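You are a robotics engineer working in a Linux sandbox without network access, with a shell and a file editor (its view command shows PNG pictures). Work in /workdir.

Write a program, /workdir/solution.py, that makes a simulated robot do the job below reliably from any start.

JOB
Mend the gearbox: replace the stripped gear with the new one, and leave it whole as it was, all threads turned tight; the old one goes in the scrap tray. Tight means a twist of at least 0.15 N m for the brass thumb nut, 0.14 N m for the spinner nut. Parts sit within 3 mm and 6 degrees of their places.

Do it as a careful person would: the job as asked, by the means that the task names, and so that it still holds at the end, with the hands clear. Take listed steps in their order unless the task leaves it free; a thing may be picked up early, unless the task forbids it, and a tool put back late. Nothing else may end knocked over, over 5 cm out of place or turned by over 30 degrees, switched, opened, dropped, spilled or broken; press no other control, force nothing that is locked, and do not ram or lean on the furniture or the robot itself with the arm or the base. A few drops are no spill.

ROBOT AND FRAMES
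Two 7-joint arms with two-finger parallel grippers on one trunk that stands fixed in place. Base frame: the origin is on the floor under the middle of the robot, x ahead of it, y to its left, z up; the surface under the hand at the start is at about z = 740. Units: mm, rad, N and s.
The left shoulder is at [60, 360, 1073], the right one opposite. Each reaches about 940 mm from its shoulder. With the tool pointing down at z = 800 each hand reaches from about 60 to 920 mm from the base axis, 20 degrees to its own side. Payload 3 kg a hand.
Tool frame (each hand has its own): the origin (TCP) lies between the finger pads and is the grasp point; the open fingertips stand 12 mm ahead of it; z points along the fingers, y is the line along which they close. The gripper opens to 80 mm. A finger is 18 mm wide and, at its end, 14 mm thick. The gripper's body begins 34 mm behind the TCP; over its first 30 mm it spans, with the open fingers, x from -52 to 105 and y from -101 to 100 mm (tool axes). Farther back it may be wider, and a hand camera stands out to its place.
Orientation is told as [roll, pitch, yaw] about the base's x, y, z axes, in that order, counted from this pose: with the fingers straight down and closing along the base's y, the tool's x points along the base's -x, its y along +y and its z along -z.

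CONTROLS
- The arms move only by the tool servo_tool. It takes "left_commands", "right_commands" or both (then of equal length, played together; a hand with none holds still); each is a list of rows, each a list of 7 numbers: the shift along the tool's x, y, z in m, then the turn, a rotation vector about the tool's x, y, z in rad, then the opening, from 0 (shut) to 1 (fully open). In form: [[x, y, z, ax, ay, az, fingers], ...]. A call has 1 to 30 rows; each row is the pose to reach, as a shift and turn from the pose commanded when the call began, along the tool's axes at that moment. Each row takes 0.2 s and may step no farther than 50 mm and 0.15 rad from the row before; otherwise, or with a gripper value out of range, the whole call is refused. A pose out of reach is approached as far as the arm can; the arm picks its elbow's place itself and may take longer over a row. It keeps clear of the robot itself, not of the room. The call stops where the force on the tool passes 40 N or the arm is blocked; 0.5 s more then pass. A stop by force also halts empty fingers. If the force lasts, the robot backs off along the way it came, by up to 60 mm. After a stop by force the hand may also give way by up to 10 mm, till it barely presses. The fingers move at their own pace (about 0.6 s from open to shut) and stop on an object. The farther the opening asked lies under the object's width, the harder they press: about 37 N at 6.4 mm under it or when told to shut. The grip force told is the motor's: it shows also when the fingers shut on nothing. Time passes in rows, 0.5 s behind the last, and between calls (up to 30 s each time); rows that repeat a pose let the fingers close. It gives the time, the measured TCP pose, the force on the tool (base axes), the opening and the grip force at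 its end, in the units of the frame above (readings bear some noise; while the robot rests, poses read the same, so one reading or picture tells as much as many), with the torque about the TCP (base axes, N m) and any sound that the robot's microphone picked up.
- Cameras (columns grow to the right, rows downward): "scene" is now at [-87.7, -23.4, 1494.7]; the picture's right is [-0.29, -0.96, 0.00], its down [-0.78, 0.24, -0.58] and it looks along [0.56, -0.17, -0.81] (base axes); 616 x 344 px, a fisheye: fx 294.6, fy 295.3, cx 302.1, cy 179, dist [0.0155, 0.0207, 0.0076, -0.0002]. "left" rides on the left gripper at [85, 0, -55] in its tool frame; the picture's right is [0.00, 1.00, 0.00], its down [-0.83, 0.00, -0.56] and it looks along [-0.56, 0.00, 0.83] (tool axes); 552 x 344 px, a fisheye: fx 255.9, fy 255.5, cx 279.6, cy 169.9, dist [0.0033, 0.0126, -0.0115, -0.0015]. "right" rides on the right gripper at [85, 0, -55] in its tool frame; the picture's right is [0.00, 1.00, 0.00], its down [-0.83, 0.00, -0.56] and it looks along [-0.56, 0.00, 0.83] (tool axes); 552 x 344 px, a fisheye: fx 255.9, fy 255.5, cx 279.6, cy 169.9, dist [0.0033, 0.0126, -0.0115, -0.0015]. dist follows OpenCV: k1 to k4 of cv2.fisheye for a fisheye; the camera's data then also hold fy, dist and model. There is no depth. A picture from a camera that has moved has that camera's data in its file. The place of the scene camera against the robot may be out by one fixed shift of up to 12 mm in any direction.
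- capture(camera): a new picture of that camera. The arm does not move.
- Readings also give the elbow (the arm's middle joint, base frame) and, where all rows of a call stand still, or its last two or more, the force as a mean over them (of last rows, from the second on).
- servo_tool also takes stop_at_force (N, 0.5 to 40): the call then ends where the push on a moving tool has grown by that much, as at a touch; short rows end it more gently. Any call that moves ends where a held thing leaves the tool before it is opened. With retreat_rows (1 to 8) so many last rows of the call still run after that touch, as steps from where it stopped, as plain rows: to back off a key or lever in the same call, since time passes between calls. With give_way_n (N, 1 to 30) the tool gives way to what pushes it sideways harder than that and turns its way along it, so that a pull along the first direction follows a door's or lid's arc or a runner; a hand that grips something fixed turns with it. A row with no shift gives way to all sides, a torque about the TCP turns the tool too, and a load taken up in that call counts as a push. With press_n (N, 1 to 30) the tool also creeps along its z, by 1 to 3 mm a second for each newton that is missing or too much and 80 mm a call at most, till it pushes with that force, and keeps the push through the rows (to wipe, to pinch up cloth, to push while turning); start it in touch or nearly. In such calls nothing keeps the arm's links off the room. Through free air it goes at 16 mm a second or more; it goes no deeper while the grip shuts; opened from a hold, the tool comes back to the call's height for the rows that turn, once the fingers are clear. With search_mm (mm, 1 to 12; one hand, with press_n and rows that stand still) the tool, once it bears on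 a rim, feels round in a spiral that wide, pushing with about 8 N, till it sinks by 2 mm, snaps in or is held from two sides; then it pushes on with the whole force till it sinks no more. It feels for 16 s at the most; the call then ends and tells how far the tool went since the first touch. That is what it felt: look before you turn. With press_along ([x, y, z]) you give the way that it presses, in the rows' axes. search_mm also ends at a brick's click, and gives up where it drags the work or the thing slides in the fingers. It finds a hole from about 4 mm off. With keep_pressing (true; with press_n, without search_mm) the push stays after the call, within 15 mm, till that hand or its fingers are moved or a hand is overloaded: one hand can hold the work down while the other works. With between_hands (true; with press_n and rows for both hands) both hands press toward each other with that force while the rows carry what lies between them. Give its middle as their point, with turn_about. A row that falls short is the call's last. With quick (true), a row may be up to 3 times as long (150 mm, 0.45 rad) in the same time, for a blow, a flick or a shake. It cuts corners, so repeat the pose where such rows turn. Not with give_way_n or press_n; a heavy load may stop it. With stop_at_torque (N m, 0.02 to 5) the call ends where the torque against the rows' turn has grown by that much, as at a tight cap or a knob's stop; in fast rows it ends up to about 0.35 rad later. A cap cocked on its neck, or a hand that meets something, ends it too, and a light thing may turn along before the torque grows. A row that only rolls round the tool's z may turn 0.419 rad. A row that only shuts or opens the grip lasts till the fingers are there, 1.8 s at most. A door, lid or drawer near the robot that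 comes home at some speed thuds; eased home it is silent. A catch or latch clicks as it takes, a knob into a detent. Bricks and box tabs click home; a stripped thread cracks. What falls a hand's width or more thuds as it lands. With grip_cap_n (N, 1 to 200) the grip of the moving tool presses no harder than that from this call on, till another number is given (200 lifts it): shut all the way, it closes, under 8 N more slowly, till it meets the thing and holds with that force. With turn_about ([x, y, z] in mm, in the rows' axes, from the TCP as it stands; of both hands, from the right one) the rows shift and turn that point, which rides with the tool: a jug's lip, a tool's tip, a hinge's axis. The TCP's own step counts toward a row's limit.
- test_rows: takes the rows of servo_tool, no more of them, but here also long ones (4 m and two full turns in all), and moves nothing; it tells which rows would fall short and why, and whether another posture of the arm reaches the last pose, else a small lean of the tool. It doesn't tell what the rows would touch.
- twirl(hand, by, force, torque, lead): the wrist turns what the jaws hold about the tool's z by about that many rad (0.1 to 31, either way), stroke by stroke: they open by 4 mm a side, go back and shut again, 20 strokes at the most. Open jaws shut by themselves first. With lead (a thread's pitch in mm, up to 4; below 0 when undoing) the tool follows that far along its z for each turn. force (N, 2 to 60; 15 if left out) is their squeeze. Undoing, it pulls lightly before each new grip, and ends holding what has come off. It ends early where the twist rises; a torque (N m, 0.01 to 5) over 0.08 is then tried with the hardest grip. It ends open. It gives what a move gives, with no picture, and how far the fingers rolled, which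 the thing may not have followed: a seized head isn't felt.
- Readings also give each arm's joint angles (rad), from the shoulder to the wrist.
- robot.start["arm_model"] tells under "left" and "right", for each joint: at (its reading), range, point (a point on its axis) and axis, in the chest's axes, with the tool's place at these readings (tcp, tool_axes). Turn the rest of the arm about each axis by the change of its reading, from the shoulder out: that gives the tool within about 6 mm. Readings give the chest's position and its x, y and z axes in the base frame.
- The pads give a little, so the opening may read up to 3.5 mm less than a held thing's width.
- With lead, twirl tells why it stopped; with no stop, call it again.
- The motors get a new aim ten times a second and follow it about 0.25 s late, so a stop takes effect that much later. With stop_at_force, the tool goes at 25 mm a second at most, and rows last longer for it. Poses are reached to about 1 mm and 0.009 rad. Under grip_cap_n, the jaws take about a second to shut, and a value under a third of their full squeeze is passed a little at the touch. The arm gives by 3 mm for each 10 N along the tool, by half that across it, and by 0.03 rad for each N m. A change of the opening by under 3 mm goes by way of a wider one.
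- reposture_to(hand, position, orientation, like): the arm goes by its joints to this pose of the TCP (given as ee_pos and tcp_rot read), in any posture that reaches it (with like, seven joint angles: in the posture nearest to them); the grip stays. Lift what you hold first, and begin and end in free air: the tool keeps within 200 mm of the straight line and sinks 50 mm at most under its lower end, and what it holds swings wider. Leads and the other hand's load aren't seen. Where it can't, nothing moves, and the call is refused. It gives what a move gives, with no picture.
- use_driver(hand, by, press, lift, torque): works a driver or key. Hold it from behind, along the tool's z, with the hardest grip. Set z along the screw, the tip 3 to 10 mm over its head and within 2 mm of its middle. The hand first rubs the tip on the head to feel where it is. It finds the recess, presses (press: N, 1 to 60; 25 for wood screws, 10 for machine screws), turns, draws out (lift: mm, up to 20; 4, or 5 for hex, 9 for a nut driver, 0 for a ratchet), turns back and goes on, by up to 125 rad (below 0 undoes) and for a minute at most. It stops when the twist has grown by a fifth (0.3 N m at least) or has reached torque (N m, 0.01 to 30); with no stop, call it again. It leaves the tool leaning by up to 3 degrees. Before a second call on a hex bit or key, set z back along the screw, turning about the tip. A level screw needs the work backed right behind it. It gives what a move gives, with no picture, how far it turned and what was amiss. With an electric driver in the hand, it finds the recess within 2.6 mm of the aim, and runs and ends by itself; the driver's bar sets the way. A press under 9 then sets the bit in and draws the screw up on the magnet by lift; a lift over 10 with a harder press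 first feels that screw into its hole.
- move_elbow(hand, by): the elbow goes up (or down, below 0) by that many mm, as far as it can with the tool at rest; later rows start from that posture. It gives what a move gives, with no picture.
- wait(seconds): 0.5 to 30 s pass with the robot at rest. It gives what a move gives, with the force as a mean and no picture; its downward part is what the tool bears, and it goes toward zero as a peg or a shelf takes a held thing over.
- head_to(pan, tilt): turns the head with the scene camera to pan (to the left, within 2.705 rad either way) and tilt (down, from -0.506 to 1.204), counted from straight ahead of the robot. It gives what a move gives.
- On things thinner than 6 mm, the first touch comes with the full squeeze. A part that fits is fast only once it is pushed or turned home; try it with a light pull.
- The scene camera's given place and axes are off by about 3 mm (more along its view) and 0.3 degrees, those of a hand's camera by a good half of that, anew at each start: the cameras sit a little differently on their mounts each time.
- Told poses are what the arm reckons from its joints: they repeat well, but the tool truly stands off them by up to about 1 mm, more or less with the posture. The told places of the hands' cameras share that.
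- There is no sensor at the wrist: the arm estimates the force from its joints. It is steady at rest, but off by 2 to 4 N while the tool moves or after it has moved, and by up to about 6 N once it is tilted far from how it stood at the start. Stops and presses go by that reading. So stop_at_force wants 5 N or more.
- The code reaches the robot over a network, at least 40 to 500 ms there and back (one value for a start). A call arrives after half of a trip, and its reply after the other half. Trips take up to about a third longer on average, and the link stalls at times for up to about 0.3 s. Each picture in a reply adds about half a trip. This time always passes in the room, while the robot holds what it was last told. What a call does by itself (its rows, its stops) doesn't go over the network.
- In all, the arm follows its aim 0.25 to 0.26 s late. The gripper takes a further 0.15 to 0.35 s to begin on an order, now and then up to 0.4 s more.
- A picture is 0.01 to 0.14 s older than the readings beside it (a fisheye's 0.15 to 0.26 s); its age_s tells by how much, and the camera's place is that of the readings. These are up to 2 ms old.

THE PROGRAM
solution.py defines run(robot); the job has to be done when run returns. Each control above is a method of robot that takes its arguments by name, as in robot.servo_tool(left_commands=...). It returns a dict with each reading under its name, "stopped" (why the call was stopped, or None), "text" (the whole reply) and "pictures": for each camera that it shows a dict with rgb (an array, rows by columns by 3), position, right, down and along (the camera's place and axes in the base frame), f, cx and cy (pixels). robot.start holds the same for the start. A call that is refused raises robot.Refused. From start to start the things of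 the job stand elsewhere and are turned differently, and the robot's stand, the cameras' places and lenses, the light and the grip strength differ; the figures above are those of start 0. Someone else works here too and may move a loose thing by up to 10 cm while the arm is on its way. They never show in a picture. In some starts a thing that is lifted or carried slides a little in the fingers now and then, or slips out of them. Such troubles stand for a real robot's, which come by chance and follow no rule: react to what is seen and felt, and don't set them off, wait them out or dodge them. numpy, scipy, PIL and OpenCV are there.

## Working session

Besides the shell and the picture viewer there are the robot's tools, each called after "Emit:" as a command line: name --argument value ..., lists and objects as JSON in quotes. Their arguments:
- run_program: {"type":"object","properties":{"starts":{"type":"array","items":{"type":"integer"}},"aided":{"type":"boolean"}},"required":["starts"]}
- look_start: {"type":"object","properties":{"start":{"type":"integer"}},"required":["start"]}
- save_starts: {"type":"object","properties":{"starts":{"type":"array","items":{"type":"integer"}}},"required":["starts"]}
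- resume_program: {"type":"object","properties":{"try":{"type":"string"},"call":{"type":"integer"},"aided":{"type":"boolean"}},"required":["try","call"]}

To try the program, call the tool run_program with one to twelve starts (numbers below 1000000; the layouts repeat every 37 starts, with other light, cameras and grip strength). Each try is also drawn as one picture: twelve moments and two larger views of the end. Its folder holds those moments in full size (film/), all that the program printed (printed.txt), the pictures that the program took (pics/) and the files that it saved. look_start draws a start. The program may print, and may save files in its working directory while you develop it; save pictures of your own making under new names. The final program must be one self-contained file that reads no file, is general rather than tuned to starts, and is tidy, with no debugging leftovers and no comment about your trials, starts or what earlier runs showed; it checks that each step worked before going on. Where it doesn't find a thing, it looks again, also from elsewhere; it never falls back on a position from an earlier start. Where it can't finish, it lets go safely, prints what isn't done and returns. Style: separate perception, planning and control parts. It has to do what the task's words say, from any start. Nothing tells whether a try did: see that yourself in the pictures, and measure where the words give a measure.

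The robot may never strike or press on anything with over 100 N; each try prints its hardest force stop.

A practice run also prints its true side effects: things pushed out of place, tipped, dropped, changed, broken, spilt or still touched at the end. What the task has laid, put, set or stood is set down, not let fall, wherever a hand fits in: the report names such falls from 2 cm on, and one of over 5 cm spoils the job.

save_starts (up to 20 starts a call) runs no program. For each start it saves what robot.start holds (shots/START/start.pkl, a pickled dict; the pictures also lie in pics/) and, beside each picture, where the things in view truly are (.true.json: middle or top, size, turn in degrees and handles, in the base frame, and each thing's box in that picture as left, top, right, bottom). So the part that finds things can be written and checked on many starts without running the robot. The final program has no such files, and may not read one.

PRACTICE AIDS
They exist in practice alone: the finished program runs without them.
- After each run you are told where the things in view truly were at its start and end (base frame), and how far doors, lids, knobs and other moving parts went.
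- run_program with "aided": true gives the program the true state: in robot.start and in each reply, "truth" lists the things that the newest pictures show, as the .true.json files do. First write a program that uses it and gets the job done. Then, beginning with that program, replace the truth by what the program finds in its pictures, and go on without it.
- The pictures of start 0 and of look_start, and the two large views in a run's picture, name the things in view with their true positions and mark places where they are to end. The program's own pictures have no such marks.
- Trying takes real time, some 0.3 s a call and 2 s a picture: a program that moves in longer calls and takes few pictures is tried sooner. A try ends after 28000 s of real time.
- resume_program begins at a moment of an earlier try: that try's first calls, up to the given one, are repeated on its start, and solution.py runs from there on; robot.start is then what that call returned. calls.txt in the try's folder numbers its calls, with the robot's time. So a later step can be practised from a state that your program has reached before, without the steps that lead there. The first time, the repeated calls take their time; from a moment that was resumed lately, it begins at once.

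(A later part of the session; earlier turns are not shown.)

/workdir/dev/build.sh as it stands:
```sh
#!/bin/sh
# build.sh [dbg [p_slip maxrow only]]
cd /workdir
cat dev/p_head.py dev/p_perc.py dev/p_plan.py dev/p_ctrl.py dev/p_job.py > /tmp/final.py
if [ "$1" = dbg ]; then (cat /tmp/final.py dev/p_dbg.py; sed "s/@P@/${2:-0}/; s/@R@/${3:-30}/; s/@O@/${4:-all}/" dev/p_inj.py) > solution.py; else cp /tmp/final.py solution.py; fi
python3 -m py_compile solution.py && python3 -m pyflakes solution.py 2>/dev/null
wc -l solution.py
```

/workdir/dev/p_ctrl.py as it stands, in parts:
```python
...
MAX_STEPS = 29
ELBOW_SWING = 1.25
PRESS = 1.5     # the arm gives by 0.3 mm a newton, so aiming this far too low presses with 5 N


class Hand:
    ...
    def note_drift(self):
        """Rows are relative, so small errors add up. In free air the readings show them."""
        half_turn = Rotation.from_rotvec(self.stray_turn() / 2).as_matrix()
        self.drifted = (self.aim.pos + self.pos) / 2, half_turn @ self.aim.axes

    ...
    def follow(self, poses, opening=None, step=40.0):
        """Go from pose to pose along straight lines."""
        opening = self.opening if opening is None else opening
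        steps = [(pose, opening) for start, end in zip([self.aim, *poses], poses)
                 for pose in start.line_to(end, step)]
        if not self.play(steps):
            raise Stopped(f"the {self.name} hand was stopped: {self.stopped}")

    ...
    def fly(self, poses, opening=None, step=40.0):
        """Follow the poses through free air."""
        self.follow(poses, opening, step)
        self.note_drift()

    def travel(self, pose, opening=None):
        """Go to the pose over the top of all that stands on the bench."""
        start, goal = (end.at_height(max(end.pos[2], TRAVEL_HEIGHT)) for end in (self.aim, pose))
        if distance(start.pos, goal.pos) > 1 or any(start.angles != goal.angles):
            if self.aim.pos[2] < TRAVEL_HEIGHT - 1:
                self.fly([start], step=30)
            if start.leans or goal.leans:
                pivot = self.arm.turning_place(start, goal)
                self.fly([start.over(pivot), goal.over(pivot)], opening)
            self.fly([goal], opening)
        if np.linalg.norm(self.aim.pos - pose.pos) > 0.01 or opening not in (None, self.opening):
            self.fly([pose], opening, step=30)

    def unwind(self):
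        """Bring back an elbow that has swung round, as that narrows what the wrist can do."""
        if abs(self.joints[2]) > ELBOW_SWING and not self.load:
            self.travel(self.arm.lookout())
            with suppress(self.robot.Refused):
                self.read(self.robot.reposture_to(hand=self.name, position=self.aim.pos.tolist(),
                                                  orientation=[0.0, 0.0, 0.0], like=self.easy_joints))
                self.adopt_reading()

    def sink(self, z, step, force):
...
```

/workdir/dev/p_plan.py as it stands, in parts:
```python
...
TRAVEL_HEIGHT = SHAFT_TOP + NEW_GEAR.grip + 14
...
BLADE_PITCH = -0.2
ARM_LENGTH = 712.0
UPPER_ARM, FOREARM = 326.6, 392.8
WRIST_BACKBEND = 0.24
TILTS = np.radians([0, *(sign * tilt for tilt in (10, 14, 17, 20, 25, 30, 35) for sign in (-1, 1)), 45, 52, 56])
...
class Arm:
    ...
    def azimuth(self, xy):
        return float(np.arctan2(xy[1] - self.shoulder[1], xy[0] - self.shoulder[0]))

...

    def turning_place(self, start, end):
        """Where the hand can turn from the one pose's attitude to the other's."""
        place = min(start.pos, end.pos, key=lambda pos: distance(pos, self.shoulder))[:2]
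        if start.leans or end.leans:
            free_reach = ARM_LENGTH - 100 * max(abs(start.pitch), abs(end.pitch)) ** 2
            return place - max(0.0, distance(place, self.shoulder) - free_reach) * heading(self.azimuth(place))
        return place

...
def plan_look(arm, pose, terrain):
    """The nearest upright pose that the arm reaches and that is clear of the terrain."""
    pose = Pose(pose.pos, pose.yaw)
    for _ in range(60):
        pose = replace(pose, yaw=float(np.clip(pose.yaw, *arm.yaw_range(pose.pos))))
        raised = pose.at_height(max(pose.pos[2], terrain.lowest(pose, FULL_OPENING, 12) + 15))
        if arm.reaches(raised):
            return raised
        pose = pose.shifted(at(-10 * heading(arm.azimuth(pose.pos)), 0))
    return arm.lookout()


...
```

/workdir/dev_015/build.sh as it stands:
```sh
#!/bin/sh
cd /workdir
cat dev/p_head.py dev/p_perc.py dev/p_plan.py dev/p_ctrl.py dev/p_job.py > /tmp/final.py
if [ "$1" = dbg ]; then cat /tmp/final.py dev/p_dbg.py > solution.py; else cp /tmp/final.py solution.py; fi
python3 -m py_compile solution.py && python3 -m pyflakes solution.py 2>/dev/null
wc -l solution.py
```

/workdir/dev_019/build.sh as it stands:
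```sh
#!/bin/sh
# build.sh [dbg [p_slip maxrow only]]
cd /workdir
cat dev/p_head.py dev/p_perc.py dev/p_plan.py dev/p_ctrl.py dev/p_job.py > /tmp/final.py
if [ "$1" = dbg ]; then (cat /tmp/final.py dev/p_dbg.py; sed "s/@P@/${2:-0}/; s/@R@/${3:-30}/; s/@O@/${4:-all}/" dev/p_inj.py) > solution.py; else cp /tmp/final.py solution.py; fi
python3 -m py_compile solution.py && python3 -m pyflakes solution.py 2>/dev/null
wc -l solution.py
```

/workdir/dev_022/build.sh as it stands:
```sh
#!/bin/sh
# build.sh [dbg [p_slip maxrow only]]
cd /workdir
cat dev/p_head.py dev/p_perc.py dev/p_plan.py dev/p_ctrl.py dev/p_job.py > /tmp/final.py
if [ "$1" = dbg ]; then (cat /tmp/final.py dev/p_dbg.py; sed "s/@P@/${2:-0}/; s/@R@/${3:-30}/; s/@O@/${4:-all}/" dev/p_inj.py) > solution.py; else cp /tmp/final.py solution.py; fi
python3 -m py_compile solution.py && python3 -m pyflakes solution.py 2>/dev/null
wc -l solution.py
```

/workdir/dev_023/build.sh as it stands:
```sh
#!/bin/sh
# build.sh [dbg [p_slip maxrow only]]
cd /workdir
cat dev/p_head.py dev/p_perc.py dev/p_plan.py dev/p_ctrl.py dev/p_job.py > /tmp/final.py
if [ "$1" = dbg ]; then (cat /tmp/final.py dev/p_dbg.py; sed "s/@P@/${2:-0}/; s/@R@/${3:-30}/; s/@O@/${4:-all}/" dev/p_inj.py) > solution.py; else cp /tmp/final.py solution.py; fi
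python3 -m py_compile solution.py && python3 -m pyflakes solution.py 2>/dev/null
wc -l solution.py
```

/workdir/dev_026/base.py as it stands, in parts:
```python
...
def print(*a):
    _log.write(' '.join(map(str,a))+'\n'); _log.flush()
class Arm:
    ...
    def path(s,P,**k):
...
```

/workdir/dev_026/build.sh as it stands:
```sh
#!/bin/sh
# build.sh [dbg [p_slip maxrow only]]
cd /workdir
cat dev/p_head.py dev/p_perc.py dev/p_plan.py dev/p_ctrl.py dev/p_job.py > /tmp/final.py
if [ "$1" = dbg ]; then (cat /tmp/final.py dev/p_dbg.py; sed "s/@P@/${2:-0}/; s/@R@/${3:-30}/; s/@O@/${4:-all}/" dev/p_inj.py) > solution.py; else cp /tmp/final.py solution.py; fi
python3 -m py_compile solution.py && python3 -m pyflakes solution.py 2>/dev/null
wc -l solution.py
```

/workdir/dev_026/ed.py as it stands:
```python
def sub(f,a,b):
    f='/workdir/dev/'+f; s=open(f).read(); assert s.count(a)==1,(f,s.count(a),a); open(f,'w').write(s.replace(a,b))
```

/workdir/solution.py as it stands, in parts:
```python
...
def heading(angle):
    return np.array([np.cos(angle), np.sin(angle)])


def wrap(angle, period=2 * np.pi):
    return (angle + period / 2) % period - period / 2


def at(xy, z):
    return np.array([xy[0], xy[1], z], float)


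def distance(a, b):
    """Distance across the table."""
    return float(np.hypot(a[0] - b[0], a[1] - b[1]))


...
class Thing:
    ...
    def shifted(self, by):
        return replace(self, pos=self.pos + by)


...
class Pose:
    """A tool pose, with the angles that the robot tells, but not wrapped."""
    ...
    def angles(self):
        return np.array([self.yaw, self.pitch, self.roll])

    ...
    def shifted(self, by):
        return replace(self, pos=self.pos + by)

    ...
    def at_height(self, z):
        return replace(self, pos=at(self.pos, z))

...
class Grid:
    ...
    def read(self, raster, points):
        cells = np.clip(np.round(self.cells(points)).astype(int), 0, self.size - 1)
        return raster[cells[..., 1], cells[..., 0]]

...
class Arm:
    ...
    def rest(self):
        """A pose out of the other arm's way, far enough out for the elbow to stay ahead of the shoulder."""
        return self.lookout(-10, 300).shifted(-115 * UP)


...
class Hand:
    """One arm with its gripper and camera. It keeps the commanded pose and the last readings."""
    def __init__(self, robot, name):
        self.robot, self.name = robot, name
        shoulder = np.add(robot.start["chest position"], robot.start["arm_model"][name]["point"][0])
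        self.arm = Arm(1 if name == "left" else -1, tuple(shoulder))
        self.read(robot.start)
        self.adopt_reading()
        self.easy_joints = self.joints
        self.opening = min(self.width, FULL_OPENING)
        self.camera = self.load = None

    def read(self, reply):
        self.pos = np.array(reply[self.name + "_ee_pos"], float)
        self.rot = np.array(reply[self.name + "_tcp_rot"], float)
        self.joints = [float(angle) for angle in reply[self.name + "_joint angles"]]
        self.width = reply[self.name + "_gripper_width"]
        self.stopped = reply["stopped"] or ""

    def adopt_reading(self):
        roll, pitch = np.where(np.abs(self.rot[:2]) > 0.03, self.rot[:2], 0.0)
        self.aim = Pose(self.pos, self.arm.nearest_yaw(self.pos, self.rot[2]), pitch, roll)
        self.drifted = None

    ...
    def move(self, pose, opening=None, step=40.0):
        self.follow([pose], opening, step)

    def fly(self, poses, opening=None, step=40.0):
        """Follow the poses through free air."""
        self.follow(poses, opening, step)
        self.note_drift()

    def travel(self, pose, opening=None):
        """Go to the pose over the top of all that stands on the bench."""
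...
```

```bash
cd /workdir && ls runs/035_start161 | head -20; wc -l runs/035_start161/calls.txt; awk 'NR<=3' runs/035_start161/calls.txt | cut -c1-300; grep -nE ' 10(0[0-9]|1[0-9])\.[0-9]' runs/035_start161/calls.txt | cut -c1-220; tail -5 runs/035_start161/log.txt | cut -c1-250; cat runs/035_start161/printed.txt | tail -30 | cut -c1-200
```

```text
calls.txt
film
film.png
log.txt
meta.jsonl
pics
printed.txt
solution.py
499 runs/035_start161/calls.txt
1 1.3 s servo_tool
2 1.6 s capture
3 3.1 s servo_tool
424:424 1002.2 s twirl
425:425 1003.7 s servo_tool
426:426 1004.9 s servo_tool
427:427 1006.3 s servo_tool
428:428 1008.7 s servo_tool
429:429 1009.7 s servo_tool
430:430 1010.6 s servo_tool
431:431 1012.0 s servo_tool
432:432 1013.5 s servo_tool
433:433 1014.9 s servo_tool
434:434 1015.2 s capture
435:435 1018.6 s servo_tool
436:436 1018.9 s capture
 1104.5 #497 travel<unwind<use l [803.7 136.9 935.9] [-0.026, -0.07, -3.072] F [0.6, 0.5, 1.0] Tz 0.02 w 80.0 g0 j3 1.5 j7 -2.7  
 1104.5 MISHAP the left hand was stopped: it fell short
 1105.5 #498 travel<unwind<use l [803.7 136.7 935.9] [-0.026, -0.07, -3.072] F [-0.1, 0.1, 1.1] Tz 0.02 w 80.0 g0 j3 1.5 j7 -2.7  
 1105.5 MISHAP the left hand was stopped: it fell short
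 1106.5 #499 travel<withdraw<<module> l [802.4 138.4 936.7] [-0.035, -0.074, -3.072] F [0.2, -0.4, 0.9] Tz 0.0 w 80.0 g0 j3 1.5 j7 -2.7  
the guard has left the fingers; trying again
the fingers did not close on the guard; trying again
the second thumb nut has left the fingers; trying again
the fingers did not close on the second thumb nut; trying again
the left hand was stopped: it fell short; trying again
the left hand was stopped: it fell short; trying again
the left hand was stopped: it fell short; trying again
the left hand was stopped: it fell short; trying again
the left hand was stopped: it fell short; trying again
the left hand was stopped: it fell short; trying again
the left hand was stopped: it fell short; trying again
the left hand was stopped: it fell short; trying again
the left hand was stopped: it fell short; trying again
the left hand was stopped: it fell short; trying again
the left hand was stopped: it fell short; trying again
the left hand was stopped: it fell short; trying again
the left hand was stopped: it fell short; trying again
the left hand was stopped: it fell short; trying again
Stopped: the propeller gave trouble 14 times.
Stopped: the left hand was stopped: it fell short.
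Not done: fit the propeller; fit the spinner nut; see that the stripped gear is still in the tray.
```

```bash
cd /workdir && awk '$1>=880 && $1<=975' runs/035_start161/log.txt | sed -E 's/ +/ /g; s/(\.[0-9][0-9])[0-9]+/\1/g' | cut -c1-170 | tail -50; ls runs/035_start161/film | head -20; ls runs/*.png 2>/dev/null | tail -3
```

```text
 880.8 #393 grip<pick_up<take l [664.3 104.1 755.2] [-0.00, 0.00, -0.92] F [-0.3, 0.4, 0.5] Tz 0.06 w 21.8 g39 j3 0.1 j7 -0.5 {nut [ 0.7 -0.1 -8.2] y-40 t0} 
 885.3 #394 carry<start_thread<attach l [799.5 44. 859.3] [-0.00, 0.0, 1.09] F [0.4, 1.4, 0.6] Tz 0.05 w 21.8 g39 j3 -0.3 j7 1.4 {nut [ 0.5 0. -8.3] y76 t0} 
 887.5 #395 feel_down<start_thread<attach l [799.9 44.3 850.3] [0.0, 0.0, 1.09] F [2.4, 0.0, -0.9] Tz 0.12 w 21.8 g39 j3 -0.3 j7 1.4 {nut [ 0.1 -0.3 -8.3] y76 t0} {'stopp
 888.5 #396 feel_down<start_thread<attach l [799.9 44.2 850.3] [0.00, 0.0, 1.09] F [-5.1, 4.1, 1.6] Tz 0.12 w 21.8 g38 j3 -0.3 j7 1.4 {nut [ 0.1 -0.2 -8.3] y76 t0} 
 889.4 #397 feel_down<start_thread<attach l [799.9 44.2 850.3] [0.00, 0.0, 1.09] F [-4.6, 3.7, 0.2] Tz 0.11 w 21.8 g39 j3 -0.3 j7 1.4 {nut [ 0.1 -0.2 -8.3] y76 t0} 
 890.4 #398 start_thread<attach<fit l [799.9 44.2 850.3] [0.00, 0.0, 1.09] F [-5.1, 4.1, 1.8] Tz 0.13 w 21.8 g39 j3 -0.3 j7 1.4 {nut [ 0.1 -0.2 -8.3] y76 t0} 
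 893.4 #399 start_thread<attach<fit l [800. 44. 849.5] [-0.00, -0.00, 2.87] F [-3.4, 2.0, 3.5] Tz 0.12 w 21.8 g39 j3 0.2 j7 -3.0 {nut [ 0. 0. -8.5] y179 t0} 
 894.4 #400 pulls_free<start_thread<attach l [800. 44. 849.5] [-0.00, -0.00, 2.88] F [-1.4, 2.1, -3.6] Tz 0.13 w 21.8 g39 j3 0.2 j7 -2.9 {nut [ 0. 0. -8.5] y179 t0} 
 899.4 #401 grip<screw_home<attach l [799.7 43.7 849.9] [0.00, 0.0, 1.09] F [-4.2, 3.6, 1.4] Tz 0.07 w 22.1 g39 j3 -0.2 j7 1.4 {nut [ 0.3 0.3 -8.9] y179 t0} 
 902.5 #402 screw_home<attach<fit l [800.3 43.9 849.3] [-0.00, -0.00, 2.87] F [-4.9, 4.0, -0.8] Tz 0.15 w 22.1 g39 j3 0.3 j7 -2.9 {nut [-0.3 0.1 -8.3] y-79 t0} 
 907.5 #403 grip<screw_home<attach l [799.8 43.9 849.2] [0.00, 0.0, 1.09] F [-6.3, 2.8, -0.2] Tz 0.05 w 21.8 g39 j3 -0.2 j7 1.5 {nut [ 0.2 0.1 -8.2] y-79 t0} 
 910.6 #404 screw_home<attach<fit l [799.9 44.1 848.7] [-0.00, -0.00, 2.87] F [-3.5, 2.5, 0.4] Tz 0.11 w 21.8 g39 j3 0.3 j7 -2.9 {nut [ 0.1 -0.1 -8.7] y28 t0} 
 916.1 #405 grip<screw_home<attach l [799.8 44. 848.1] [0.00, -0.00, 1.09] F [-5.1, 1.1, 1.0] Tz -0.02 w 21.8 g39 j3 -0.2 j7 1.5 {nut [ 0.2 0. -8.1] y27 t0} 
 919.0 #406 screw_home<attach<fit l [799.8 44. 847.7] [0.0, -0.00, 2.87] F [-0.3, 5.1, 1.6] Tz 0.04 w 21.8 g39 j3 0.3 j7 -2.9 {nut [ 0.2 0. -8.7] y129 t0} 
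 924.4 #407 grip<screw_home<attach l [799.6 43.8 847.8] [0.00, 0.0, 1.09] F [-2.9, 2.3, 1.5] Tz 0.16 w 21.8 g40 j3 -0.2 j7 1.5 {nut [ 0.4 0.2 -8.8] y128 t0} 
 927.4 #408 screw_home<attach<fit l [800. 44. 847.3] [-0.00, -0.00, 2.87] F [-5.2, 5.6, 1.2] Tz 0.08 w 21.8 g39 j3 0.3 j7 -2.9 {nut [ 0. 0. -8.3] y-129 t0} 
 933.0 #409 grip<screw_home<attach l [799.7 43.9 847.2] [0.00, 0.0, 1.09] F [-1.6, 0.8, 1.4] Tz 0.06 w 21.8 g39 j3 -0.1 j7 1.5 {nut [ 0.3 0.1 -8.2] y-131 t0} 
 936.0 #410 screw_home<attach<fit l [800.1 44.3 846.6] [-0.00, -0.00, 2.87] F [-2.2, 5.5, 2.0] Tz 0.11 w 21.8 g39 j3 0.3 j7 -2.9 {nut [-0.1 -0.3 -8.6] y-29 t0} 
 941.4 #411 grip<screw_home<attach l [799.9 44.2 846.4] [0.00, 0.00, 1.09] F [-2.0, 0.5, -0.8] Tz 0.12 w 22.1 g40 j3 -0.1 j7 1.5 {nut [ 0.1 -0.2 -8.4] y-30 t0} 
 944.4 #412 screw_home<attach<fit l [800.1 44.1 845.9] [-0.00, -0.00, 2.87] F [-6.5, 4.8, 1.1] Tz -0.07 w 22.1 g39 j3 0.3 j7 -2.9 {nut [-0.1 -0.1 -7.9] y72 t0} 
 949.8 #413 grip<screw_home<attach l [799.8 43.9 846.2] [0.00, 0.00, 1.09] F [-6.9, 5.3, 2.8] Tz 0.22 w 21.8 g40 j3 -0.1 j7 1.5 {nut [ 0.2 0.1 -8.2] y72 t0} 
 952.8 #414 screw_home<attach<fit l [799.7 44.2 845.7] [-0.00, -0.00, 2.87] F [-2.7, 4.0, -2.1] Tz 0.06 w 21.8 g38 j3 0.3 j7 -2.9 {nut [ 0.3 -0.2 -8.7] y178 t0} 
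 958.0 #415 grip<screw_home<attach l [799.8 43.9 845.2] [0.00, 0.0, 1.09] F [-7.0, 4.7, 1.8] Tz 0.15 w 21.8 g39 j3 -0.1 j7 1.5 {nut [ 0.2 0.1 -8.2] y177 t0} 
 961.0 #416 screw_home<attach<fit l [800.3 43.9 845.4] [-0.00, 0.0, 2.88] F [-1.0, 2.3, 0.2] Tz 0.29 w 22.1 g39 j3 0.3 j7 -2.9 {nut [-0.3 0.1 -8.4] y40 t0} 
 965.8 #417 grip<screw_home<attach l [799.8 44.1 844.5] [0.00, 0.0, 1.09] F [-6.2, 1.9, 1.3] Tz 0.19 w 21.8 g39 j3 -0.1 j7 1.5 {nut [ 0.2 -0.1 -7.5] y40 t0} 
 968.8 #418 screw_home<attach<fit l [800.4 44. 844.5] [0.0, -0.00, 2.88] F [-1.6, 2.2, 0.1] Tz 0.21 w 22.1 g39 j3 0.3 j7 -2.9 {nut [-0.4 0. -7.5] y40 t0} 
 973.5 #419 grip<screw_home<attach l [799.7 43.9 844.3] [0.00, 0.0, 1.09] F [-6.6, 3.6, 1.7] Tz 0.03 w 21.8 g39 j3 -0.1 j7 1.5 {nut [ 0.3 0.1 -7.3] y40 t0} 
00_0s.png
01_40s.png
02_94s.png
03_127s.png
04_176s.png
05_255s.png
06_357s.png
07_496s.png
08_680s.png
09_802s.png
10_941s.png
11_1107s.png
```

View /workdir/runs/035_start161/film/11_1107s.png

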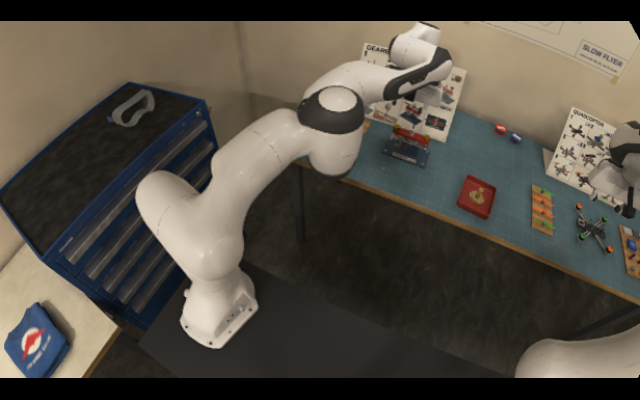

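```bash
cd /workdir && grep -E ' r \[' runs/035_start161/log.txt | sed -E 's/ +/ /g; s/(\.[0-9][0-9])[0-9]+/\1/g' | cut -c1-170 | tail -5; awk '$1>=1073' runs/035_start161/log.txt | grep -v capture | sed -E 's/ +/ /g; s/(\.[0-9][0-9])[0-9]+/\1/g' | cut -c1-150 | head -40
```

```text
 549.4 #239 feel_down<lower<lay_on r [ 704.5 -191.2 782.1] [0.0, -0.00, 0.25] F [-1.1, -0.7, 2.5] Tz -0.03 w 15.4 g40 j3 0.1 j7 0.1 {stripped [ 0.5 0.2 -15.1] y-113 t0} 
 550.4 #240 feel_down<lower<lay_on r [ 704.5 -191.2 782.1] [0.0, -0.00, 0.25] F [-0.3, -0.4, -0.8] Tz -0.02 w 15.4 g39 j3 0.1 j7 0.1 {stripped [ 0.5 0.2 -15.1] y-113 t0} 
 551.7 #241 release<lower<lay_on r [ 704.5 -191.2 782.1] [0.0, -0.00, 0.25] F [-0.3, -0.3, -1.0] Tz -0.03 w 30.4 g0 j3 0.1 j7 0.1 
 553.5 #242 travel<look<locate r [ 703.5 -191.1 927.9] [-0.00, 0.0, 0.25] F [0.6, 0.2, -1.1] Tz 0.1 w 80.0 g0 j3 0.1 j7 0.0 
 558.3 #245 travel<use<nearest_hand r [ 620.1 -519.9 1012. ] [0.00, 0.00, 0.00] F [-1.6, 0.2, -1.0] Tz 0.1 w 80.0 g0 j3 -0.1 j7 -0.3 
 1073.8 #471 travel<look<locate l [805.3 108.9 933.9] [-0.00, -0.02, 3.12] F [-0.6, 0.7, -0.9] Tz 0.05 w 79.7 g0 j3 0.7 j7 -2.8 
 1077.6 #473 travel<look<examine l [805.3 110.8 934.7] [-0.01, -0.02, -3.08] F [-0.8, 0.0, 2.3] Tz 0.03 w 79.7 g0 j3 0.8 j7 -2.7 
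 1079.2 #475 travel<look<examine l [804.5 112.8 934.9] [-0.01, -0.03, -3.07] F [-0.8, 1.0, 1.6] Tz -0.02 w 79.7 g0 j3 0.9 j7 -2.7 
 1080.8 #477 travel<look<examine l [806.6 121.4 934.7] [-0.01, -0.03, -3.07] F [-1.5, -0.5, 0.1] Tz 0.03 w 79.7 g0 j3 1.1 j7 -2.7 
 1080.8 EXAMINE propeller [719.14 336.17 747. ] True [717.53 341.85 741.65] yaw -119 lean 0 slope -0 astray TRUE ([719.0, 335.0, 754.0], 'yaw', -120.0
 1084.3 #479 travel<drag<slide l [806.4 123.7 934.2] [-0.01, -0.03, -3.07] F [-0.2, 0.9, 0.7] Tz 0.08 w 3.8 g0 j3 1.2 j7 -2.7 
 1084.3 MISHAP the left hand was stopped: it fell short
 1085.9 #480 travel<look<locate l [806.9 125.6 934.9] [-0.01, -0.04, -3.07] F [0.0, 0.2, -0.8] Tz 0.06 w 80.0 g0 j3 1.2 j7 -2.7 
 1089.7 #482 travel<look<examine l [806. 127.3 934.7] [-0.02, -0.04, -3.07] F [-0.5, -0.2, 1.1] Tz 0.08 w 80.0 g0 j3 1.2 j7 -2.7 
 1091.1 #484 travel<look<examine l [806.2 129.9 935. ] [-0.02, -0.04, -3.07] F [-0.8, -0.9, 0.9] Tz 0.08 w 80.0 g0 j3 1.3 j7 -2.7 
 1092.5 #486 travel<look<examine l [806.5 133.2 935. ] [-0.02, -0.04, -3.07] F [0.0, 0.4, -0.3] Tz 0.11 w 80.0 g0 j3 1.3 j7 -2.7 
 1092.5 EXAMINE propeller [719.64 335.96 747. ] True [716.77 342.82 740.84] yaw -119 lean 0 slope -0 astray TRUE ([719.0, 335.0, 754.0], 'yaw', -120.0
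 1095.7 #488 travel<unwind<use l [806.2 133.8 934.9] [-0.02, -0.04, -3.07] F [-1.0, 0.2, -0.3] Tz 0.11 w 80.0 g0 j3 1.3 j7 -2.7 
 1095.7 MISHAP the left hand was stopped: it fell short
 1096.7 #489 travel<unwind<use l [806.3 133.5 934.8] [-0.02, -0.05, -3.07] F [-0.1, 1.3, 0.7] Tz 0.14 w 80.0 g0 j3 1.3 j7 -2.7 
 1096.7 MISHAP the left hand was stopped: it fell short
 1097.6 #490 travel<unwind<use l [806. 134.8 934.8] [-0.02, -0.05, -3.07] F [-0.1, 2.0, 0.8] Tz 0.16 w 80.0 g0 j3 1.3 j7 -2.7 
 1097.6 MISHAP the left hand was stopped: it fell short
 1098.6 #491 travel<unwind<use l [805.8 134.8 934.8] [-0.03, -0.05, -3.07] F [-0.5, 1.1, -0.1] Tz 0.1 w 80.0 g0 j3 1.4 j7 -2.7 
 1098.6 MISHAP the left hand was stopped: it fell short
 1099.6 #492 travel<unwind<use l [805. 135.7 935.2] [-0.02, -0.05, -3.07] F [1.1, -0.4, 0.3] Tz 0.05 w 80.0 g0 j3 1.4 j7 -2.7 
 1099.6 MISHAP the left hand was stopped: it fell short
 1100.6 #493 travel<unwind<use l [804.9 135.4 935.2] [-0.02, -0.05, -3.07] F [1.0, 0.6, 0.9] Tz 0.05 w 80.0 g0 j3 1.4 j7 -2.7 
 1100.6 MISHAP the left hand was stopped: it fell short
 1101.5 #494 travel<unwind<use l [804.9 135.4 935.2] [-0.02, -0.05, -3.07] F [0.9, 0.5, 0.9] Tz 0.05 w 80.0 g0 j3 1.4 j7 -2.7 
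 1101.5 MISHAP the left hand was stopped: it fell short
 1102.5 #495 travel<unwind<use l [803.6 136.4 935.8] [-0.03, -0.06, -3.07] F [0.0, 0.7, 0.4] Tz 0.05 w 80.0 g0 j3 1.5 j7 -2.7 
 1102.5 MISHAP the left hand was stopped: it fell short
 1103.5 #496 travel<unwind<use l [803.7 136.2 935.7] [-0.03, -0.06, -3.07] F [0.9, 0.0, 0.7] Tz 0.07 w 80.0 g0 j3 1.5 j7 -2.7 
 1103.5 MISHAP the left hand was stopped: it fell short
 1104.5 #497 travel<unwind<use l [803.7 136.9 935.9] [-0.02, -0.07, -3.07] F [0.6, 0.5, 1.0] Tz 0.02 w 80.0 g0 j3 1.5 j7 -2.7 
 1104.5 MISHAP the left hand was stopped: it fell short
 1105.5 #498 travel<unwind<use l [803.7 136.7 935.9] [-0.02, -0.07, -3.07] F [-0.1, 0.1, 1.1] Tz 0.02 w 80.0 g0 j3 1.5 j7 -2.7 
 1105.5 MISHAP the left hand was stopped: it fell short
 1106.5 #499 travel<withdraw<<module> l [802.4 138.4 936.7] [-0.03, -0.07, -3.07] F [0.2, -0.4, 0.9] Tz 0.0 w 80.0 g0 j3 1.5 j7 -2.7 
```

```bash
cd /workdir && sh dev/build.sh && cat >> solution.py <<'EOF'

def run(robot):
    np.set_printoptions(precision=3, suppress=True)
    L, R = Hand(robot, "left"), Hand(robot, "right")
    print(robot.start["arm_model"]["left"]["range"], L.arm.shoulder)
    R.travel(R.arm.rest())
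    def show(tag):
        print(tag, L.pos, L.rot, np.array(L.joints), L.stopped[:40])
    def go(p):
        try: L.move(p)
        except Stopped as e: pass
    az = -0.4
    def P(r, z, yaw=-1.17): return Pose(at(np.array(L.arm.shoulder[:2]) + r * heading(az), z), yaw)
    L.travel(P(760, 940), 14); show("in")
    for r, yaw in ((795, -1.17), (800, -1.17), (803, -1.17), (806, -1.17), (800, -1.17), (760, -1.17), (810, -1.17), (810, 1.0), (810, -3.3), (805, -1.17), (760, -1.17)):
        go(P(r, 940, yaw)); show("r %d" % r)
    if L.joints[3] > 0.47:
        go(P(798, 940)); show("near")
        like = list(L.joints); d = like[3] - 0.467; like[3] -= 2 * d; like[1] += d; like[5] -= d
        try:
            o = robot.reposture_to(hand="left", position=L.aim.pos.tolist(), orientation=[0, 0, L.aim.yaw], like=like)
            L.read(o); L.adopt_reading(); show("flipped"); print(o["text"][:300])
        except robot.Refused as e: print("refused", e)
        go(P(760, 940)); show("try in")
    t0 = robot.wait(seconds=0.5)["time"]
    like = list(L.joints); like[3] = 1.0
    goal = P(770, 945, L.aim.yaw)
    try:
        o = robot.reposture_to(hand="left", position=goal.pos.tolist(), orientation=[0, 0, L.aim.yaw], like=like)
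        L.read(o); L.adopt_reading(); show("freed"); print(o["time"] - t0, o["text"][:300])
    except robot.Refused as e: print("refused", e)
    go(P(700, 950)); show("try in")
EOF
```

```text
1875 solution.py
```

Emit:
run_program --starts '[161]'

```text
start 161: the program ran to its end; ended at 28 s after 19 calls; force stops 0; side effects: none; picture: runs/036_start161/film.png
truly, at the start (base frame, mm): new gear middle [653.0, 17.0, 763.0], turned -85.0 degrees; gear guard middle [800.0, 100.0, 826.0], turned -90.0 degrees; slow flyer propeller middle [800.0, 100.0, 859.0], turned -90.0 degrees; brass thumb nut middle [800.0, 156.0, 837.0], turned -90.0 degrees; brass thumb nut middle [800.0, 44.0, 837.0], turned -90.0 degrees; spinner nut middle [800.0, 100.0, 880.0], turned -90.0 degrees; stripped gear middle [800.0, 100.0, 831.0], turned -90.0 degrees; scrap tray top [704.0, -190.0, 744.0], turned 174.0 degrees; scrap tray middle [704.0, -190.0, 754.0], turned 174.0 degrees; drive parts board middle [780.0, 365.0, 752.0], turned -90.0 degrees
truly, at the end (base frame, mm): new gear middle [653.0, 17.0, 763.0], turned -85.0 degrees; gear guard middle [800.0, 100.0, 826.0], turned -90.0 degrees; slow flyer propeller middle [800.0, 100.0, 859.0], turned -90.0 degrees; brass thumb nut middle [800.0, 156.0, 837.0], turned -90.0 degrees; brass thumb nut middle [800.0, 44.0, 837.0], turned -90.0 degrees; spinner nut middle [800.0, 100.0, 880.0], turned -90.0 degrees; stripped gear middle [800.0, 100.0, 831.0], turned -90.0 degrees; scrap tray top [704.0, -190.0, 744.0], turned 174.0 degrees; quad propeller middle [706.0, -460.0, 763.0], turned -90.0 degrees; quad propeller middle [762.0, -460.0, 763.0], turned -90.0 degrees; propeller board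 middle [790.0, -460.0, 752.0], turned -90.0 degrees; quad propeller middle [818.0, -460.0, 763.0], turned -90.0 degrees; scrap tray middle [704.0, -190.0, 754.0], turned 174.0 degrees; drive parts board middle [780.0, 365.0, 752.0], turned -90.0 degrees; leaflet middle [1029.0, 186.0, 873.0], turned -88.0 degrees; quad propeller middle [874.0, -460.0, 763.0], turned -90.0 degrees
86234], [0.10472, 3.03687], [-2.86234, 2.86234], [-0.57596, 3.12414], [-3.64774, 2.07694]] (np.float64(60.0), np.float64(359.8), np.float64(1072.9))
in [759.1  63.6 940.1] [ 0.     0.007 -1.175] [ 0.255  0.838  0.229  1.159 -0.188  1.169 -0.689] 
r 795 [792.   50.5 940.1] [ 0.    -0.005 -1.171] [ 0.3    1.044  0.216  0.791 -0.19   1.318 -0.712] 
r 800 [796.4  48.3 940.5] [ 0.002 -0.005 -1.171] [ 0.314  1.093  0.213  0.698 -0.19   1.358 -0.719] 
r 803 [799.5  47.3 940. ] [ 0.002 -0.005 -1.171] [ 0.326  1.147  0.208  0.602 -0.19   1.4   -0.726] 
r 806 [800.2  47.8 938.5] [ 0.002 -0.005 -1.171] [ 0.33   1.161  0.206  0.576 -0.19   1.41  -0.728] 
r 800 [794.3  50.8 937.4] [ 0.002 -0.004 -1.171] [ 0.305  1.065  0.215  0.757 -0.192  1.33  -0.716] 
r 760 [757.7  66.8 937.7] [ 0.003 -0.005 -1.169] [ 0.244  0.817  0.23   1.204 -0.185  1.133 -0.688] 
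r 810 [801.7  46.8 937.6] [ 0.003 -0.007 -1.171] [ 0.354  1.206  0.157  0.49  -0.147  1.442 -0.744] 
r 810 [801.3  47.3 937.4] [-0.012 -0.002  0.996] [ 0.405  1.141 -0.014  0.606  0.014  1.382  1.391] 
r 810 [801.2  47.  937.4] [-0.011 -0.002  0.995] [ 0.405  1.141 -0.014  0.606  0.014  1.382  1.391] it fell short
r 805 [802.5  47.7 939.2] [ 0.004 -0.007 -1.178] [ 0.34   1.203  0.201  0.499 -0.187  1.442 -0.744] 
r 760 [760.4  64.  940.1] [ 0.005 -0.007 -1.169] [ 0.22   0.836  0.279  1.176 -0.225  1.15  -0.668] 
near [795.1  49.1 939.2] [ 0.002 -0.005 -1.171] [ 0.29   1.075  0.258  0.74  -0.23   1.34  -0.703] 
flipped [795.5  49.4 940.8] [-0.002  0.002 -1.17 ] [ 0.152  1.178  0.688  0.663 -0.634  1.435 -0.613] 
time: 22.9
left_ee_pos: [795.5, 49.4, 940.8]
left_tcp_rot: [-0.002, 0.002, -1.17]
left_wrist_force: [0.7, 1.6, 0.1]
left_ft_torque: [-0.05, -0.01, -0.02]
left_gripper_width: 13.4
left_gripper_force: 0.0
left_joint angles: [0.152, 1.178, 0.688, 0.663, -0.634, 1.435, -0.613]
left_elbow: [365.0, 259.9,
try in [760.2  62.9 939.2] [ 0.002  0.003 -1.171] [-0.033  0.965  0.733  1.134 -0.621  1.255 -0.51 ] 
freed [769.2  59.6 944.8] [-0.002  0.002 -1.171] [ 0.003  1.     0.724  1.04  -0.616  1.3   -0.532] 
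1.1000000000000014 time: 26.5
left_ee_pos: [769.2, 59.6, 944.8]
left_tcp_rot: [-0.002, 0.002, -1.171]
left_wrist_force: [1.1, 1.7, -0.1]
left_ft_torque: [-0.13, 0.03, -0.05]
left_gripper_width: 13.4
left_gripper_force: 0.0
left_joint angles: [0.003, 1.0, 0.724, 1.04, -0.616, 1.3, -0.532]
left_elbow: [359.0, 303.8, 119
try in [705.1  88.1 950.5] [ 0.002  0.001 -1.17 ] [-0.227  0.768  0.826  1.517 -0.604  1.127 -0.445]
```

```bash
cd /workdir && sh dev/build.sh && cat >> solution.py <<'EOF'

def run(robot):
    np.set_printoptions(precision=3, suppress=True)
    robot.start.setdefault("arm_model", {"left": {"point": [[60, 360, 0]]}})
    L = Hand(robot, "left")
    def show(tag):
        print(tag, L.pos, L.rot, np.array(L.joints), L.stopped[:40])
    def go(p):
        try: L.move(p)
        except Stopped as e: pass
    def P(r, z, yaw=-1.17): return Pose(at(np.array(L.arm.shoulder[:2]) + r * heading(-0.4), z), yaw)
    show("start")
    go(L.aim.at_height(900)); show("900")
    go(L.aim.at_height(928)); show("928")
    go(P(760, 930)); show("in")
    like = list(L.joints); like[3] = 1.0
    goal = P(770, 935, L.aim.yaw)
    t0 = robot.wait(seconds=0.5)["time"]
    try:
        o = robot.reposture_to(hand="left", position=goal.pos.tolist(), orientation=[0, 0, L.aim.yaw], like=like)
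        L.read(o); L.adopt_reading(); show("freed"); print(o["time"] - t0)
    except robot.Refused as e: print("refused", e)
    go(P(700, 950)); show("try in")
EOF
```

```text
1875 solution.py
```

Emit:
resume_program --try "035_start161" --call 431

```text
start 161: the program ran to its end; ended at 1020 s after 6 calls; force stops 0; side effects: none; picture: runs/037_start161/film.png
truly, at the start (base frame, mm): new gear middle [653.0, 17.0, 763.0], turned -85.0 degrees; gear guard middle [800.0, 100.0, 826.0], turned -90.0 degrees; slow flyer propeller middle [800.0, 100.0, 859.0], turned -90.0 degrees; brass thumb nut middle [800.0, 156.0, 837.0], turned -90.0 degrees; brass thumb nut middle [800.0, 44.0, 837.0], turned -90.0 degrees; spinner nut middle [800.0, 100.0, 880.0], turned -90.0 degrees; stripped gear middle [800.0, 100.0, 831.0], turned -90.0 degrees; scrap tray top [704.0, -190.0, 744.0], turned 174.0 degrees; scrap tray middle [704.0, -190.0, 754.0], turned 174.0 degrees; drive parts board middle [780.0, 365.0, 752.0], turned -90.0 degrees
truly, at the end (base frame, mm): new gear middle [801.0, 100.0, 831.0], turned 16.0 degrees; gear guard middle [800.0, 99.0, 826.0], turned -90.0 degrees; slow flyer propeller middle [719.0, 335.0, 754.0], turned -120.0 degrees; brass thumb nut middle [800.0, 156.0, 837.0], turned -154.0 degrees; brass thumb nut middle [800.0, 44.0, 837.0], turned 38.0 degrees; spinner nut middle [674.0, 363.0, 765.0], turned 5.0 degrees; stripped gear middle [705.0, -191.0, 767.0], turned -113.0 degrees; scrap tray top [704.0, -190.0, 744.0], turned 174.0 degrees; quad propeller middle [706.0, -460.0, 763.0], turned -90.0 degrees; quad propeller middle [762.0, -460.0, 763.0], turned -90.0 degrees; propeller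 board middle [790.0, -460.0, 752.0], turned -90.0 degrees; quad propeller middle [818.0, -460.0, 763.0], turned -90.0 degrees; scrap tray middle [704.0, -190.0, 754.0], turned 174.0 degrees; drive parts board middle [782.0, 361.0, 752.0], turned -90.0 degrees; leaflet middle [1029.0, 186.0, 873.0], turned -88.0 degrees; quad propeller middle [874.0, -460.0, 763.0], turned -90.0 degrees
start [800.3  42.8 855.8] [-0.002  0.002 -1.176] [ 0.374  1.264  0.091  0.588 -0.091  1.293 -0.75 ] 
900 [800.5  43.1 899.5] [-0.002  0.002 -1.176] [ 0.374  1.22   0.093  0.557 -0.089  1.368 -0.752] 
928 [799.3  43.5 927.6] [ 0.     0.    -1.176] [ 0.377  1.211  0.091  0.501 -0.087  1.431 -0.754] 
in [760.2  63.9 929.8] [ 0.     0.004 -1.167] [ 0.363  0.836  0.058  1.169 -0.051  1.14  -0.744] 
freed [769.6  60.3 935.1] [-0.002  0.005 -1.167] [ 0.321  0.887  0.133  1.073 -0.113  1.194 -0.721] 
1.1000000000000227
try in [704.8  85.2 949.5] [-0.002 -0.002 -1.176] [ 0.278  0.592  0.154  1.543 -0.098  1.014 -0.717]
```

```bash
cd /workdir && sh dev/build.sh && cat >> solution.py <<'EOF'

def run(robot):
    np.set_printoptions(precision=3, suppress=True)
    robot.start.setdefault("arm_model", {"left": {"point": [[60, 360, 0]]}})
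    L = Hand(robot, "left")
    def show(tag):
        print(tag, L.pos, L.rot, np.array(L.joints), L.stopped[:40])
    def go(p, o=None):
        try: L.fly([p], o)
        except Stopped as e: pass
    def P(r, z, yaw=-1.17): return Pose(at(np.array(L.arm.shoulder[:2]) + r * heading(-0.4), z), yaw)
    home = L.aim
    for k, (y, yaw) in enumerate(((365, -1.57), (335, -2.1), (365, -1.2), (400, -1.57), (300, -1.57), (365, -2.5))):
        L.fly([home.at_height(928 + 2 * k)], step=30); show("928")
        go(Pose(np.array([740., y, 928]), yaw), 80); show("to board")
        if L.stopped: break
        go(home.at_height(928)); go(home.at_height(900))
    if L.stopped:
        like = list(L.joints); like[3] = 1.0
        goal = P(770, 935, L.aim.yaw)
        t0 = robot.wait(seconds=0.5)["time"]
        try:
            o = robot.reposture_to(hand="left", position=goal.pos.tolist(), orientation=[0, 0, L.aim.yaw], like=like)
            L.read(o); L.adopt_reading(); show("freed"); print(o["time"] - t0)
        except robot.Refused as e: print("refused", e)
        go(P(700, 950)); show("try in")
EOF
```

```text
1875 solution.py
```

Emit:
resume_program --try "035_start161" --call 431

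```text
start 161: the program ran to its end; ended at 1057 s after 21 calls; force stops 0; side effects: none; picture: runs/038_start161/film.png
truly, at the start (base frame, mm): new gear middle [653.0, 17.0, 763.0], turned -85.0 degrees; gear guard middle [800.0, 100.0, 826.0], turned -90.0 degrees; slow flyer propeller middle [800.0, 100.0, 859.0], turned -90.0 degrees; brass thumb nut middle [800.0, 156.0, 837.0], turned -90.0 degrees; brass thumb nut middle [800.0, 44.0, 837.0], turned -90.0 degrees; spinner nut middle [800.0, 100.0, 880.0], turned -90.0 degrees; stripped gear middle [800.0, 100.0, 831.0], turned -90.0 degrees; scrap tray top [704.0, -190.0, 744.0], turned 174.0 degrees; scrap tray middle [704.0, -190.0, 754.0], turned 174.0 degrees; drive parts board middle [780.0, 365.0, 752.0], turned -90.0 degrees
truly, at the end (base frame, mm): new gear middle [801.0, 100.0, 831.0], turned 16.0 degrees; gear guard middle [800.0, 99.0, 826.0], turned -90.0 degrees; slow flyer propeller middle [719.0, 335.0, 754.0], turned -120.0 degrees; brass thumb nut middle [800.0, 156.0, 837.0], turned -154.0 degrees; brass thumb nut middle [800.0, 44.0, 837.0], turned 38.0 degrees; spinner nut middle [674.0, 363.0, 765.0], turned 5.0 degrees; stripped gear middle [705.0, -191.0, 767.0], turned -113.0 degrees; scrap tray top [704.0, -190.0, 744.0], turned 174.0 degrees; quad propeller middle [706.0, -460.0, 763.0], turned -90.0 degrees; quad propeller middle [762.0, -460.0, 763.0], turned -90.0 degrees; propeller board middle [790.0, -460.0, 752.0], turned -90.0 degrees; quad propeller middle [818.0, -460.0, 763.0], turned -90.0 degrees; scrap tray middle [704.0, -190.0, 754.0], turned 174.0 degrees; drive parts board middle [782.0, 361.0, 752.0], turned -90.0 degrees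; leaflet middle [1029.0, 186.0, 873.0], turned -88.0 degrees; quad propeller middle [874.0, -460.0, 763.0], turned -90.0 degrees
928 [799.3  43.3 928.1] [ 0.     0.002 -1.176] [ 0.382  1.246  0.091  0.436 -0.087  1.461 -0.756] 
to board [739.8 364.7 927.7] [ 0.002 -0.002 -1.569] [-0.045  0.548  0.044  1.667 -0.026  0.925 -1.56 ] 
928 [799.4  43.6 930.3] [ 0.002  0.002 -1.181] [ 0.367  1.239  0.145  0.447 -0.14   1.459 -0.752] 
to board [741.6 335.1 927.1] [ 0.002 -0.006 -2.102] [-0.094  0.562  0.154  1.653 -0.096  0.935 -2.007] 
928 [799.8  43.6 930.9] [ 0.002  0.    -1.176] [ 0.398  1.22   0.021  0.476 -0.021  1.443 -0.768] 
to board [740.3 363.4 928.6] [ 0.004 -0.004 -1.199] [ 0.021  0.548 -0.03   1.667  0.023  0.923 -1.218] 
928 [799.5  43.6 933.6] [ 0.002 -0.002 -1.175] [ 0.426  1.185 -0.068  0.534  0.065  1.421 -0.784] 
to board [742.4 399.2 929.3] [ 0.002  0.002 -1.571] [-0.073  0.559  0.019  1.648 -0.014  0.934 -1.62 ] 
928 [798.4  43.7 935.8] [ 0.    0.   -1.18] [ 0.262  1.246  0.531  0.476 -0.503  1.48  -0.684] 
to board [798.3  43.7 935.5] [-0.002  0.002 -1.18 ] [ 0.262  1.246  0.531  0.478 -0.503  1.48  -0.682] it fell short
freed [769.7  59.9 934.8] [ 0.004 -0.003 -1.18 ] [ 0.07   0.955  0.571  1.075 -0.487  1.23  -0.585] 
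1.900000000000091
try in [704.3  87.7 949.7] [ 0.004 -0.004 -1.173] [-0.124  0.695  0.668  1.536 -0.468  1.07  -0.515]
```

```bash
cd /workdir && python3 - <<'EOF'
import sys
sys.path.insert(0,'/workdir/dev')
from ed import sub
sub('p_plan.py', '''    def turning_place(self, start, end):''', '''    def drawn_in(self, pose, by):
        return pose.shifted(at(-by * heading(self.azimuth(pose.pos)), 0))

    def aloft(self, pose):
        """The pose at the height for travel, nearer the shoulder if the elbow would be straight there."""
        excess = 0.0 if pose.leans else max(0.0, distance(pose.pos, self.shoulder) - UPRIGHT_REACH)
        return self.drawn_in(pose.at_height(max(pose.pos[2], TRAVEL_HEIGHT)), excess)

    def turning_place(self, start, end):''')
sub('p_plan.py', '''ARM_LENGTH = 712.0
''', '''ARM_LENGTH = 712.0
UPRIGHT_REACH = 797.0
''')
sub('p_plan.py', '''        pose = pose.shifted(at(-10 * heading(arm.azimuth(pose.pos)), 0))
''', '''        pose = arm.drawn_in(pose, 10)
''')
sub('p_ctrl.py', '''ELBOW_SWING = 1.25
''', '''ELBOW_SWING = 1.25
STRAIGHT_ELBOW, BENT_ELBOW = 0.6, 1.0
''')
sub('p_ctrl.py', '''        """Follow the poses through free air."""
        self.follow(poses, opening, step)
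        self.note_drift()
''', '''        """Follow the poses through free air."""
        try:
            self.follow(poses, opening, step)
        except Stopped:
            self.bend_elbow()
            raise
        self.note_drift()
''')
sub('p_ctrl.py', '''        start, goal = (end.at_height(max(end.pos[2], TRAVEL_HEIGHT)) for end in (self.aim, pose))
''', '''        start, goal = self.arm.aloft(self.aim), self.arm.aloft(pose)
''')
sub('p_ctrl.py', '''            with suppress(self.robot.Refused):
                self.read(self.robot.reposture_to(hand=self.name, position=self.aim.pos.tolist(),
                                                  orientation=[0.0, 0.0, 0.0], like=self.easy_joints))
                self.adopt_reading()
''', '''            self.reposture(self.aim, self.easy_joints)

    def bend_elbow(self):
        """Free an elbow that has gone straight, as moves of the tool may not get it out of there."""
        if self.joints[3] < STRAIGHT_ELBOW:
            with suppress(Stopped):
                self.move(self.arm.aloft(self.aim))
            self.reposture(self.arm.drawn_in(self.aim, 30), [*self.joints[:3], BENT_ELBOW, *self.joints[4:]])

    def reposture(self, pose, like):
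        with suppress(self.robot.Refused):
            self.read(self.robot.reposture_to(hand=self.name, position=pose.pos.tolist(), like=like,
                                              orientation=wrap(pose.angles[::-1]).tolist()))
            self.adopt_reading()
''')
EOF
sh dev/build.sh && cat >> solution.py <<'EOF'

def run(robot):
    np.set_printoptions(precision=3, suppress=True)
    robot.start.setdefault("arm_model", {"left": {"point": [[60, 360, 0]]}})
    L = Hand(robot, "left")
    def show(tag):
        print(tag, L.pos, L.rot, np.array(L.joints), L.stopped[:40])
    def go(p, o=None):
        try: L.move(p, o)
        except Stopped as e: pass
    home = L.aim
    L.travel(Pose(np.array([740., 365, 928]), -1.57), 80); show("travel out")
    L.travel(home.at_height(880), 14); show("travel back")
    n = 0
    for k in range(14):
        go(home.at_height(926 + 2 * (k % 7))); 
        go(Pose(np.array([740., 335, 928]), -1.3 - 0.2 * (k % 3)), 80)
        if L.stopped:
            show("stuck")
            go(Pose(np.array([740., 335, 928]), -1.3), 80); show("again")
            try: L.travel(Pose(np.array([740., 335, 928]), -1.3), 80); show("went")
            except Stopped:
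                show("after bend")
                L.travel(Pose(np.array([740., 335, 928]), -1.3), 80); show("freed")
            n += 1
            if n > 2: break
        L.unwind()
        L.travel(home.at_height(890), 14)
    show("end")
EOF
```

```text
1899 solution.py
```

Emit:
resume_program --try "035_start161" --call 431

```text
start 161: the program ran to its end; ended at 1145 s after 65 calls; force stops 0; side effects: none; picture: runs/039_start161/film.png
truly, at the start (base frame, mm): new gear middle [653.0, 17.0, 763.0], turned -85.0 degrees; gear guard middle [800.0, 100.0, 826.0], turned -90.0 degrees; slow flyer propeller middle [800.0, 100.0, 859.0], turned -90.0 degrees; brass thumb nut middle [800.0, 156.0, 837.0], turned -90.0 degrees; brass thumb nut middle [800.0, 44.0, 837.0], turned -90.0 degrees; spinner nut middle [800.0, 100.0, 880.0], turned -90.0 degrees; stripped gear middle [800.0, 100.0, 831.0], turned -90.0 degrees; scrap tray top [704.0, -190.0, 744.0], turned 174.0 degrees; scrap tray middle [704.0, -190.0, 754.0], turned 174.0 degrees; drive parts board middle [780.0, 365.0, 752.0], turned -90.0 degrees
truly, at the end (base frame, mm): new gear middle [801.0, 100.0, 831.0], turned 16.0 degrees; gear guard middle [800.0, 99.0, 826.0], turned -90.0 degrees; brass thumb nut middle [800.0, 156.0, 837.0], turned -154.0 degrees; brass thumb nut middle [800.0, 44.0, 837.0], turned 38.0 degrees; stripped gear middle [705.0, -191.0, 767.0], turned -113.0 degrees; scrap tray top [704.0, -190.0, 744.0], turned 174.0 degrees; quad propeller middle [706.0, -460.0, 763.0], turned -90.0 degrees; leaflet middle [1029.0, 186.0, 873.0], turned -88.0 degrees; scrap tray middle [704.0, -190.0, 754.0], turned 174.0 degrees; quad propeller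 middle [762.0, -460.0, 763.0], turned -90.0 degrees; propeller board middle [790.0, -460.0, 752.0], turned -90.0 degrees; quad propeller middle [818.0, -460.0, 763.0], turned -90.0 degrees; drive parts board middle [782.0, 361.0, 752.0], turned -90.0 degrees; quad propeller middle [874.0, -460.0, 763.0], turned -90.0 degrees; quadcopter frame middle [800.0, -700.0, 767.0], turned -90.0 degrees
travel out [739.4 364.7 928. ] [-0.003 -0.003 -1.571] [-0.12   0.553  0.133  1.663 -0.082  0.935 -1.531] 
travel back [800.2  43.9 879.7] [-0.002  0.002 -1.175] [ 0.365  1.227  0.113  0.595 -0.11   1.325 -0.745] 
stuck [796.   68.4 933. ] [-0.002  0.004 -1.218] [ 0.377  1.415  0.023  0.11  -0.024  1.621 -0.84 ] it fell short
again [796.6  71.3 933.1] [-0.002  0.004 -1.218] [ 0.372  1.422  0.023  0.094 -0.024  1.627 -0.845] it fell short
after bend [769.5  85.4 934.3] [ 0.003 -0.002 -1.222] [ 0.04   0.899  0.525  1.159 -0.44   1.187 -0.663] 
freed [741.3 334.8 928.1] [ 0.002 -0.005 -1.307] [-0.433  0.632  0.562  1.648 -0.384  0.972 -1.047] 
end [800.   43.3 889.8] [ 0.004 -0.004 -1.178] [ 0.295  1.203  0.297  0.641 -0.286  1.319 -0.702]
```

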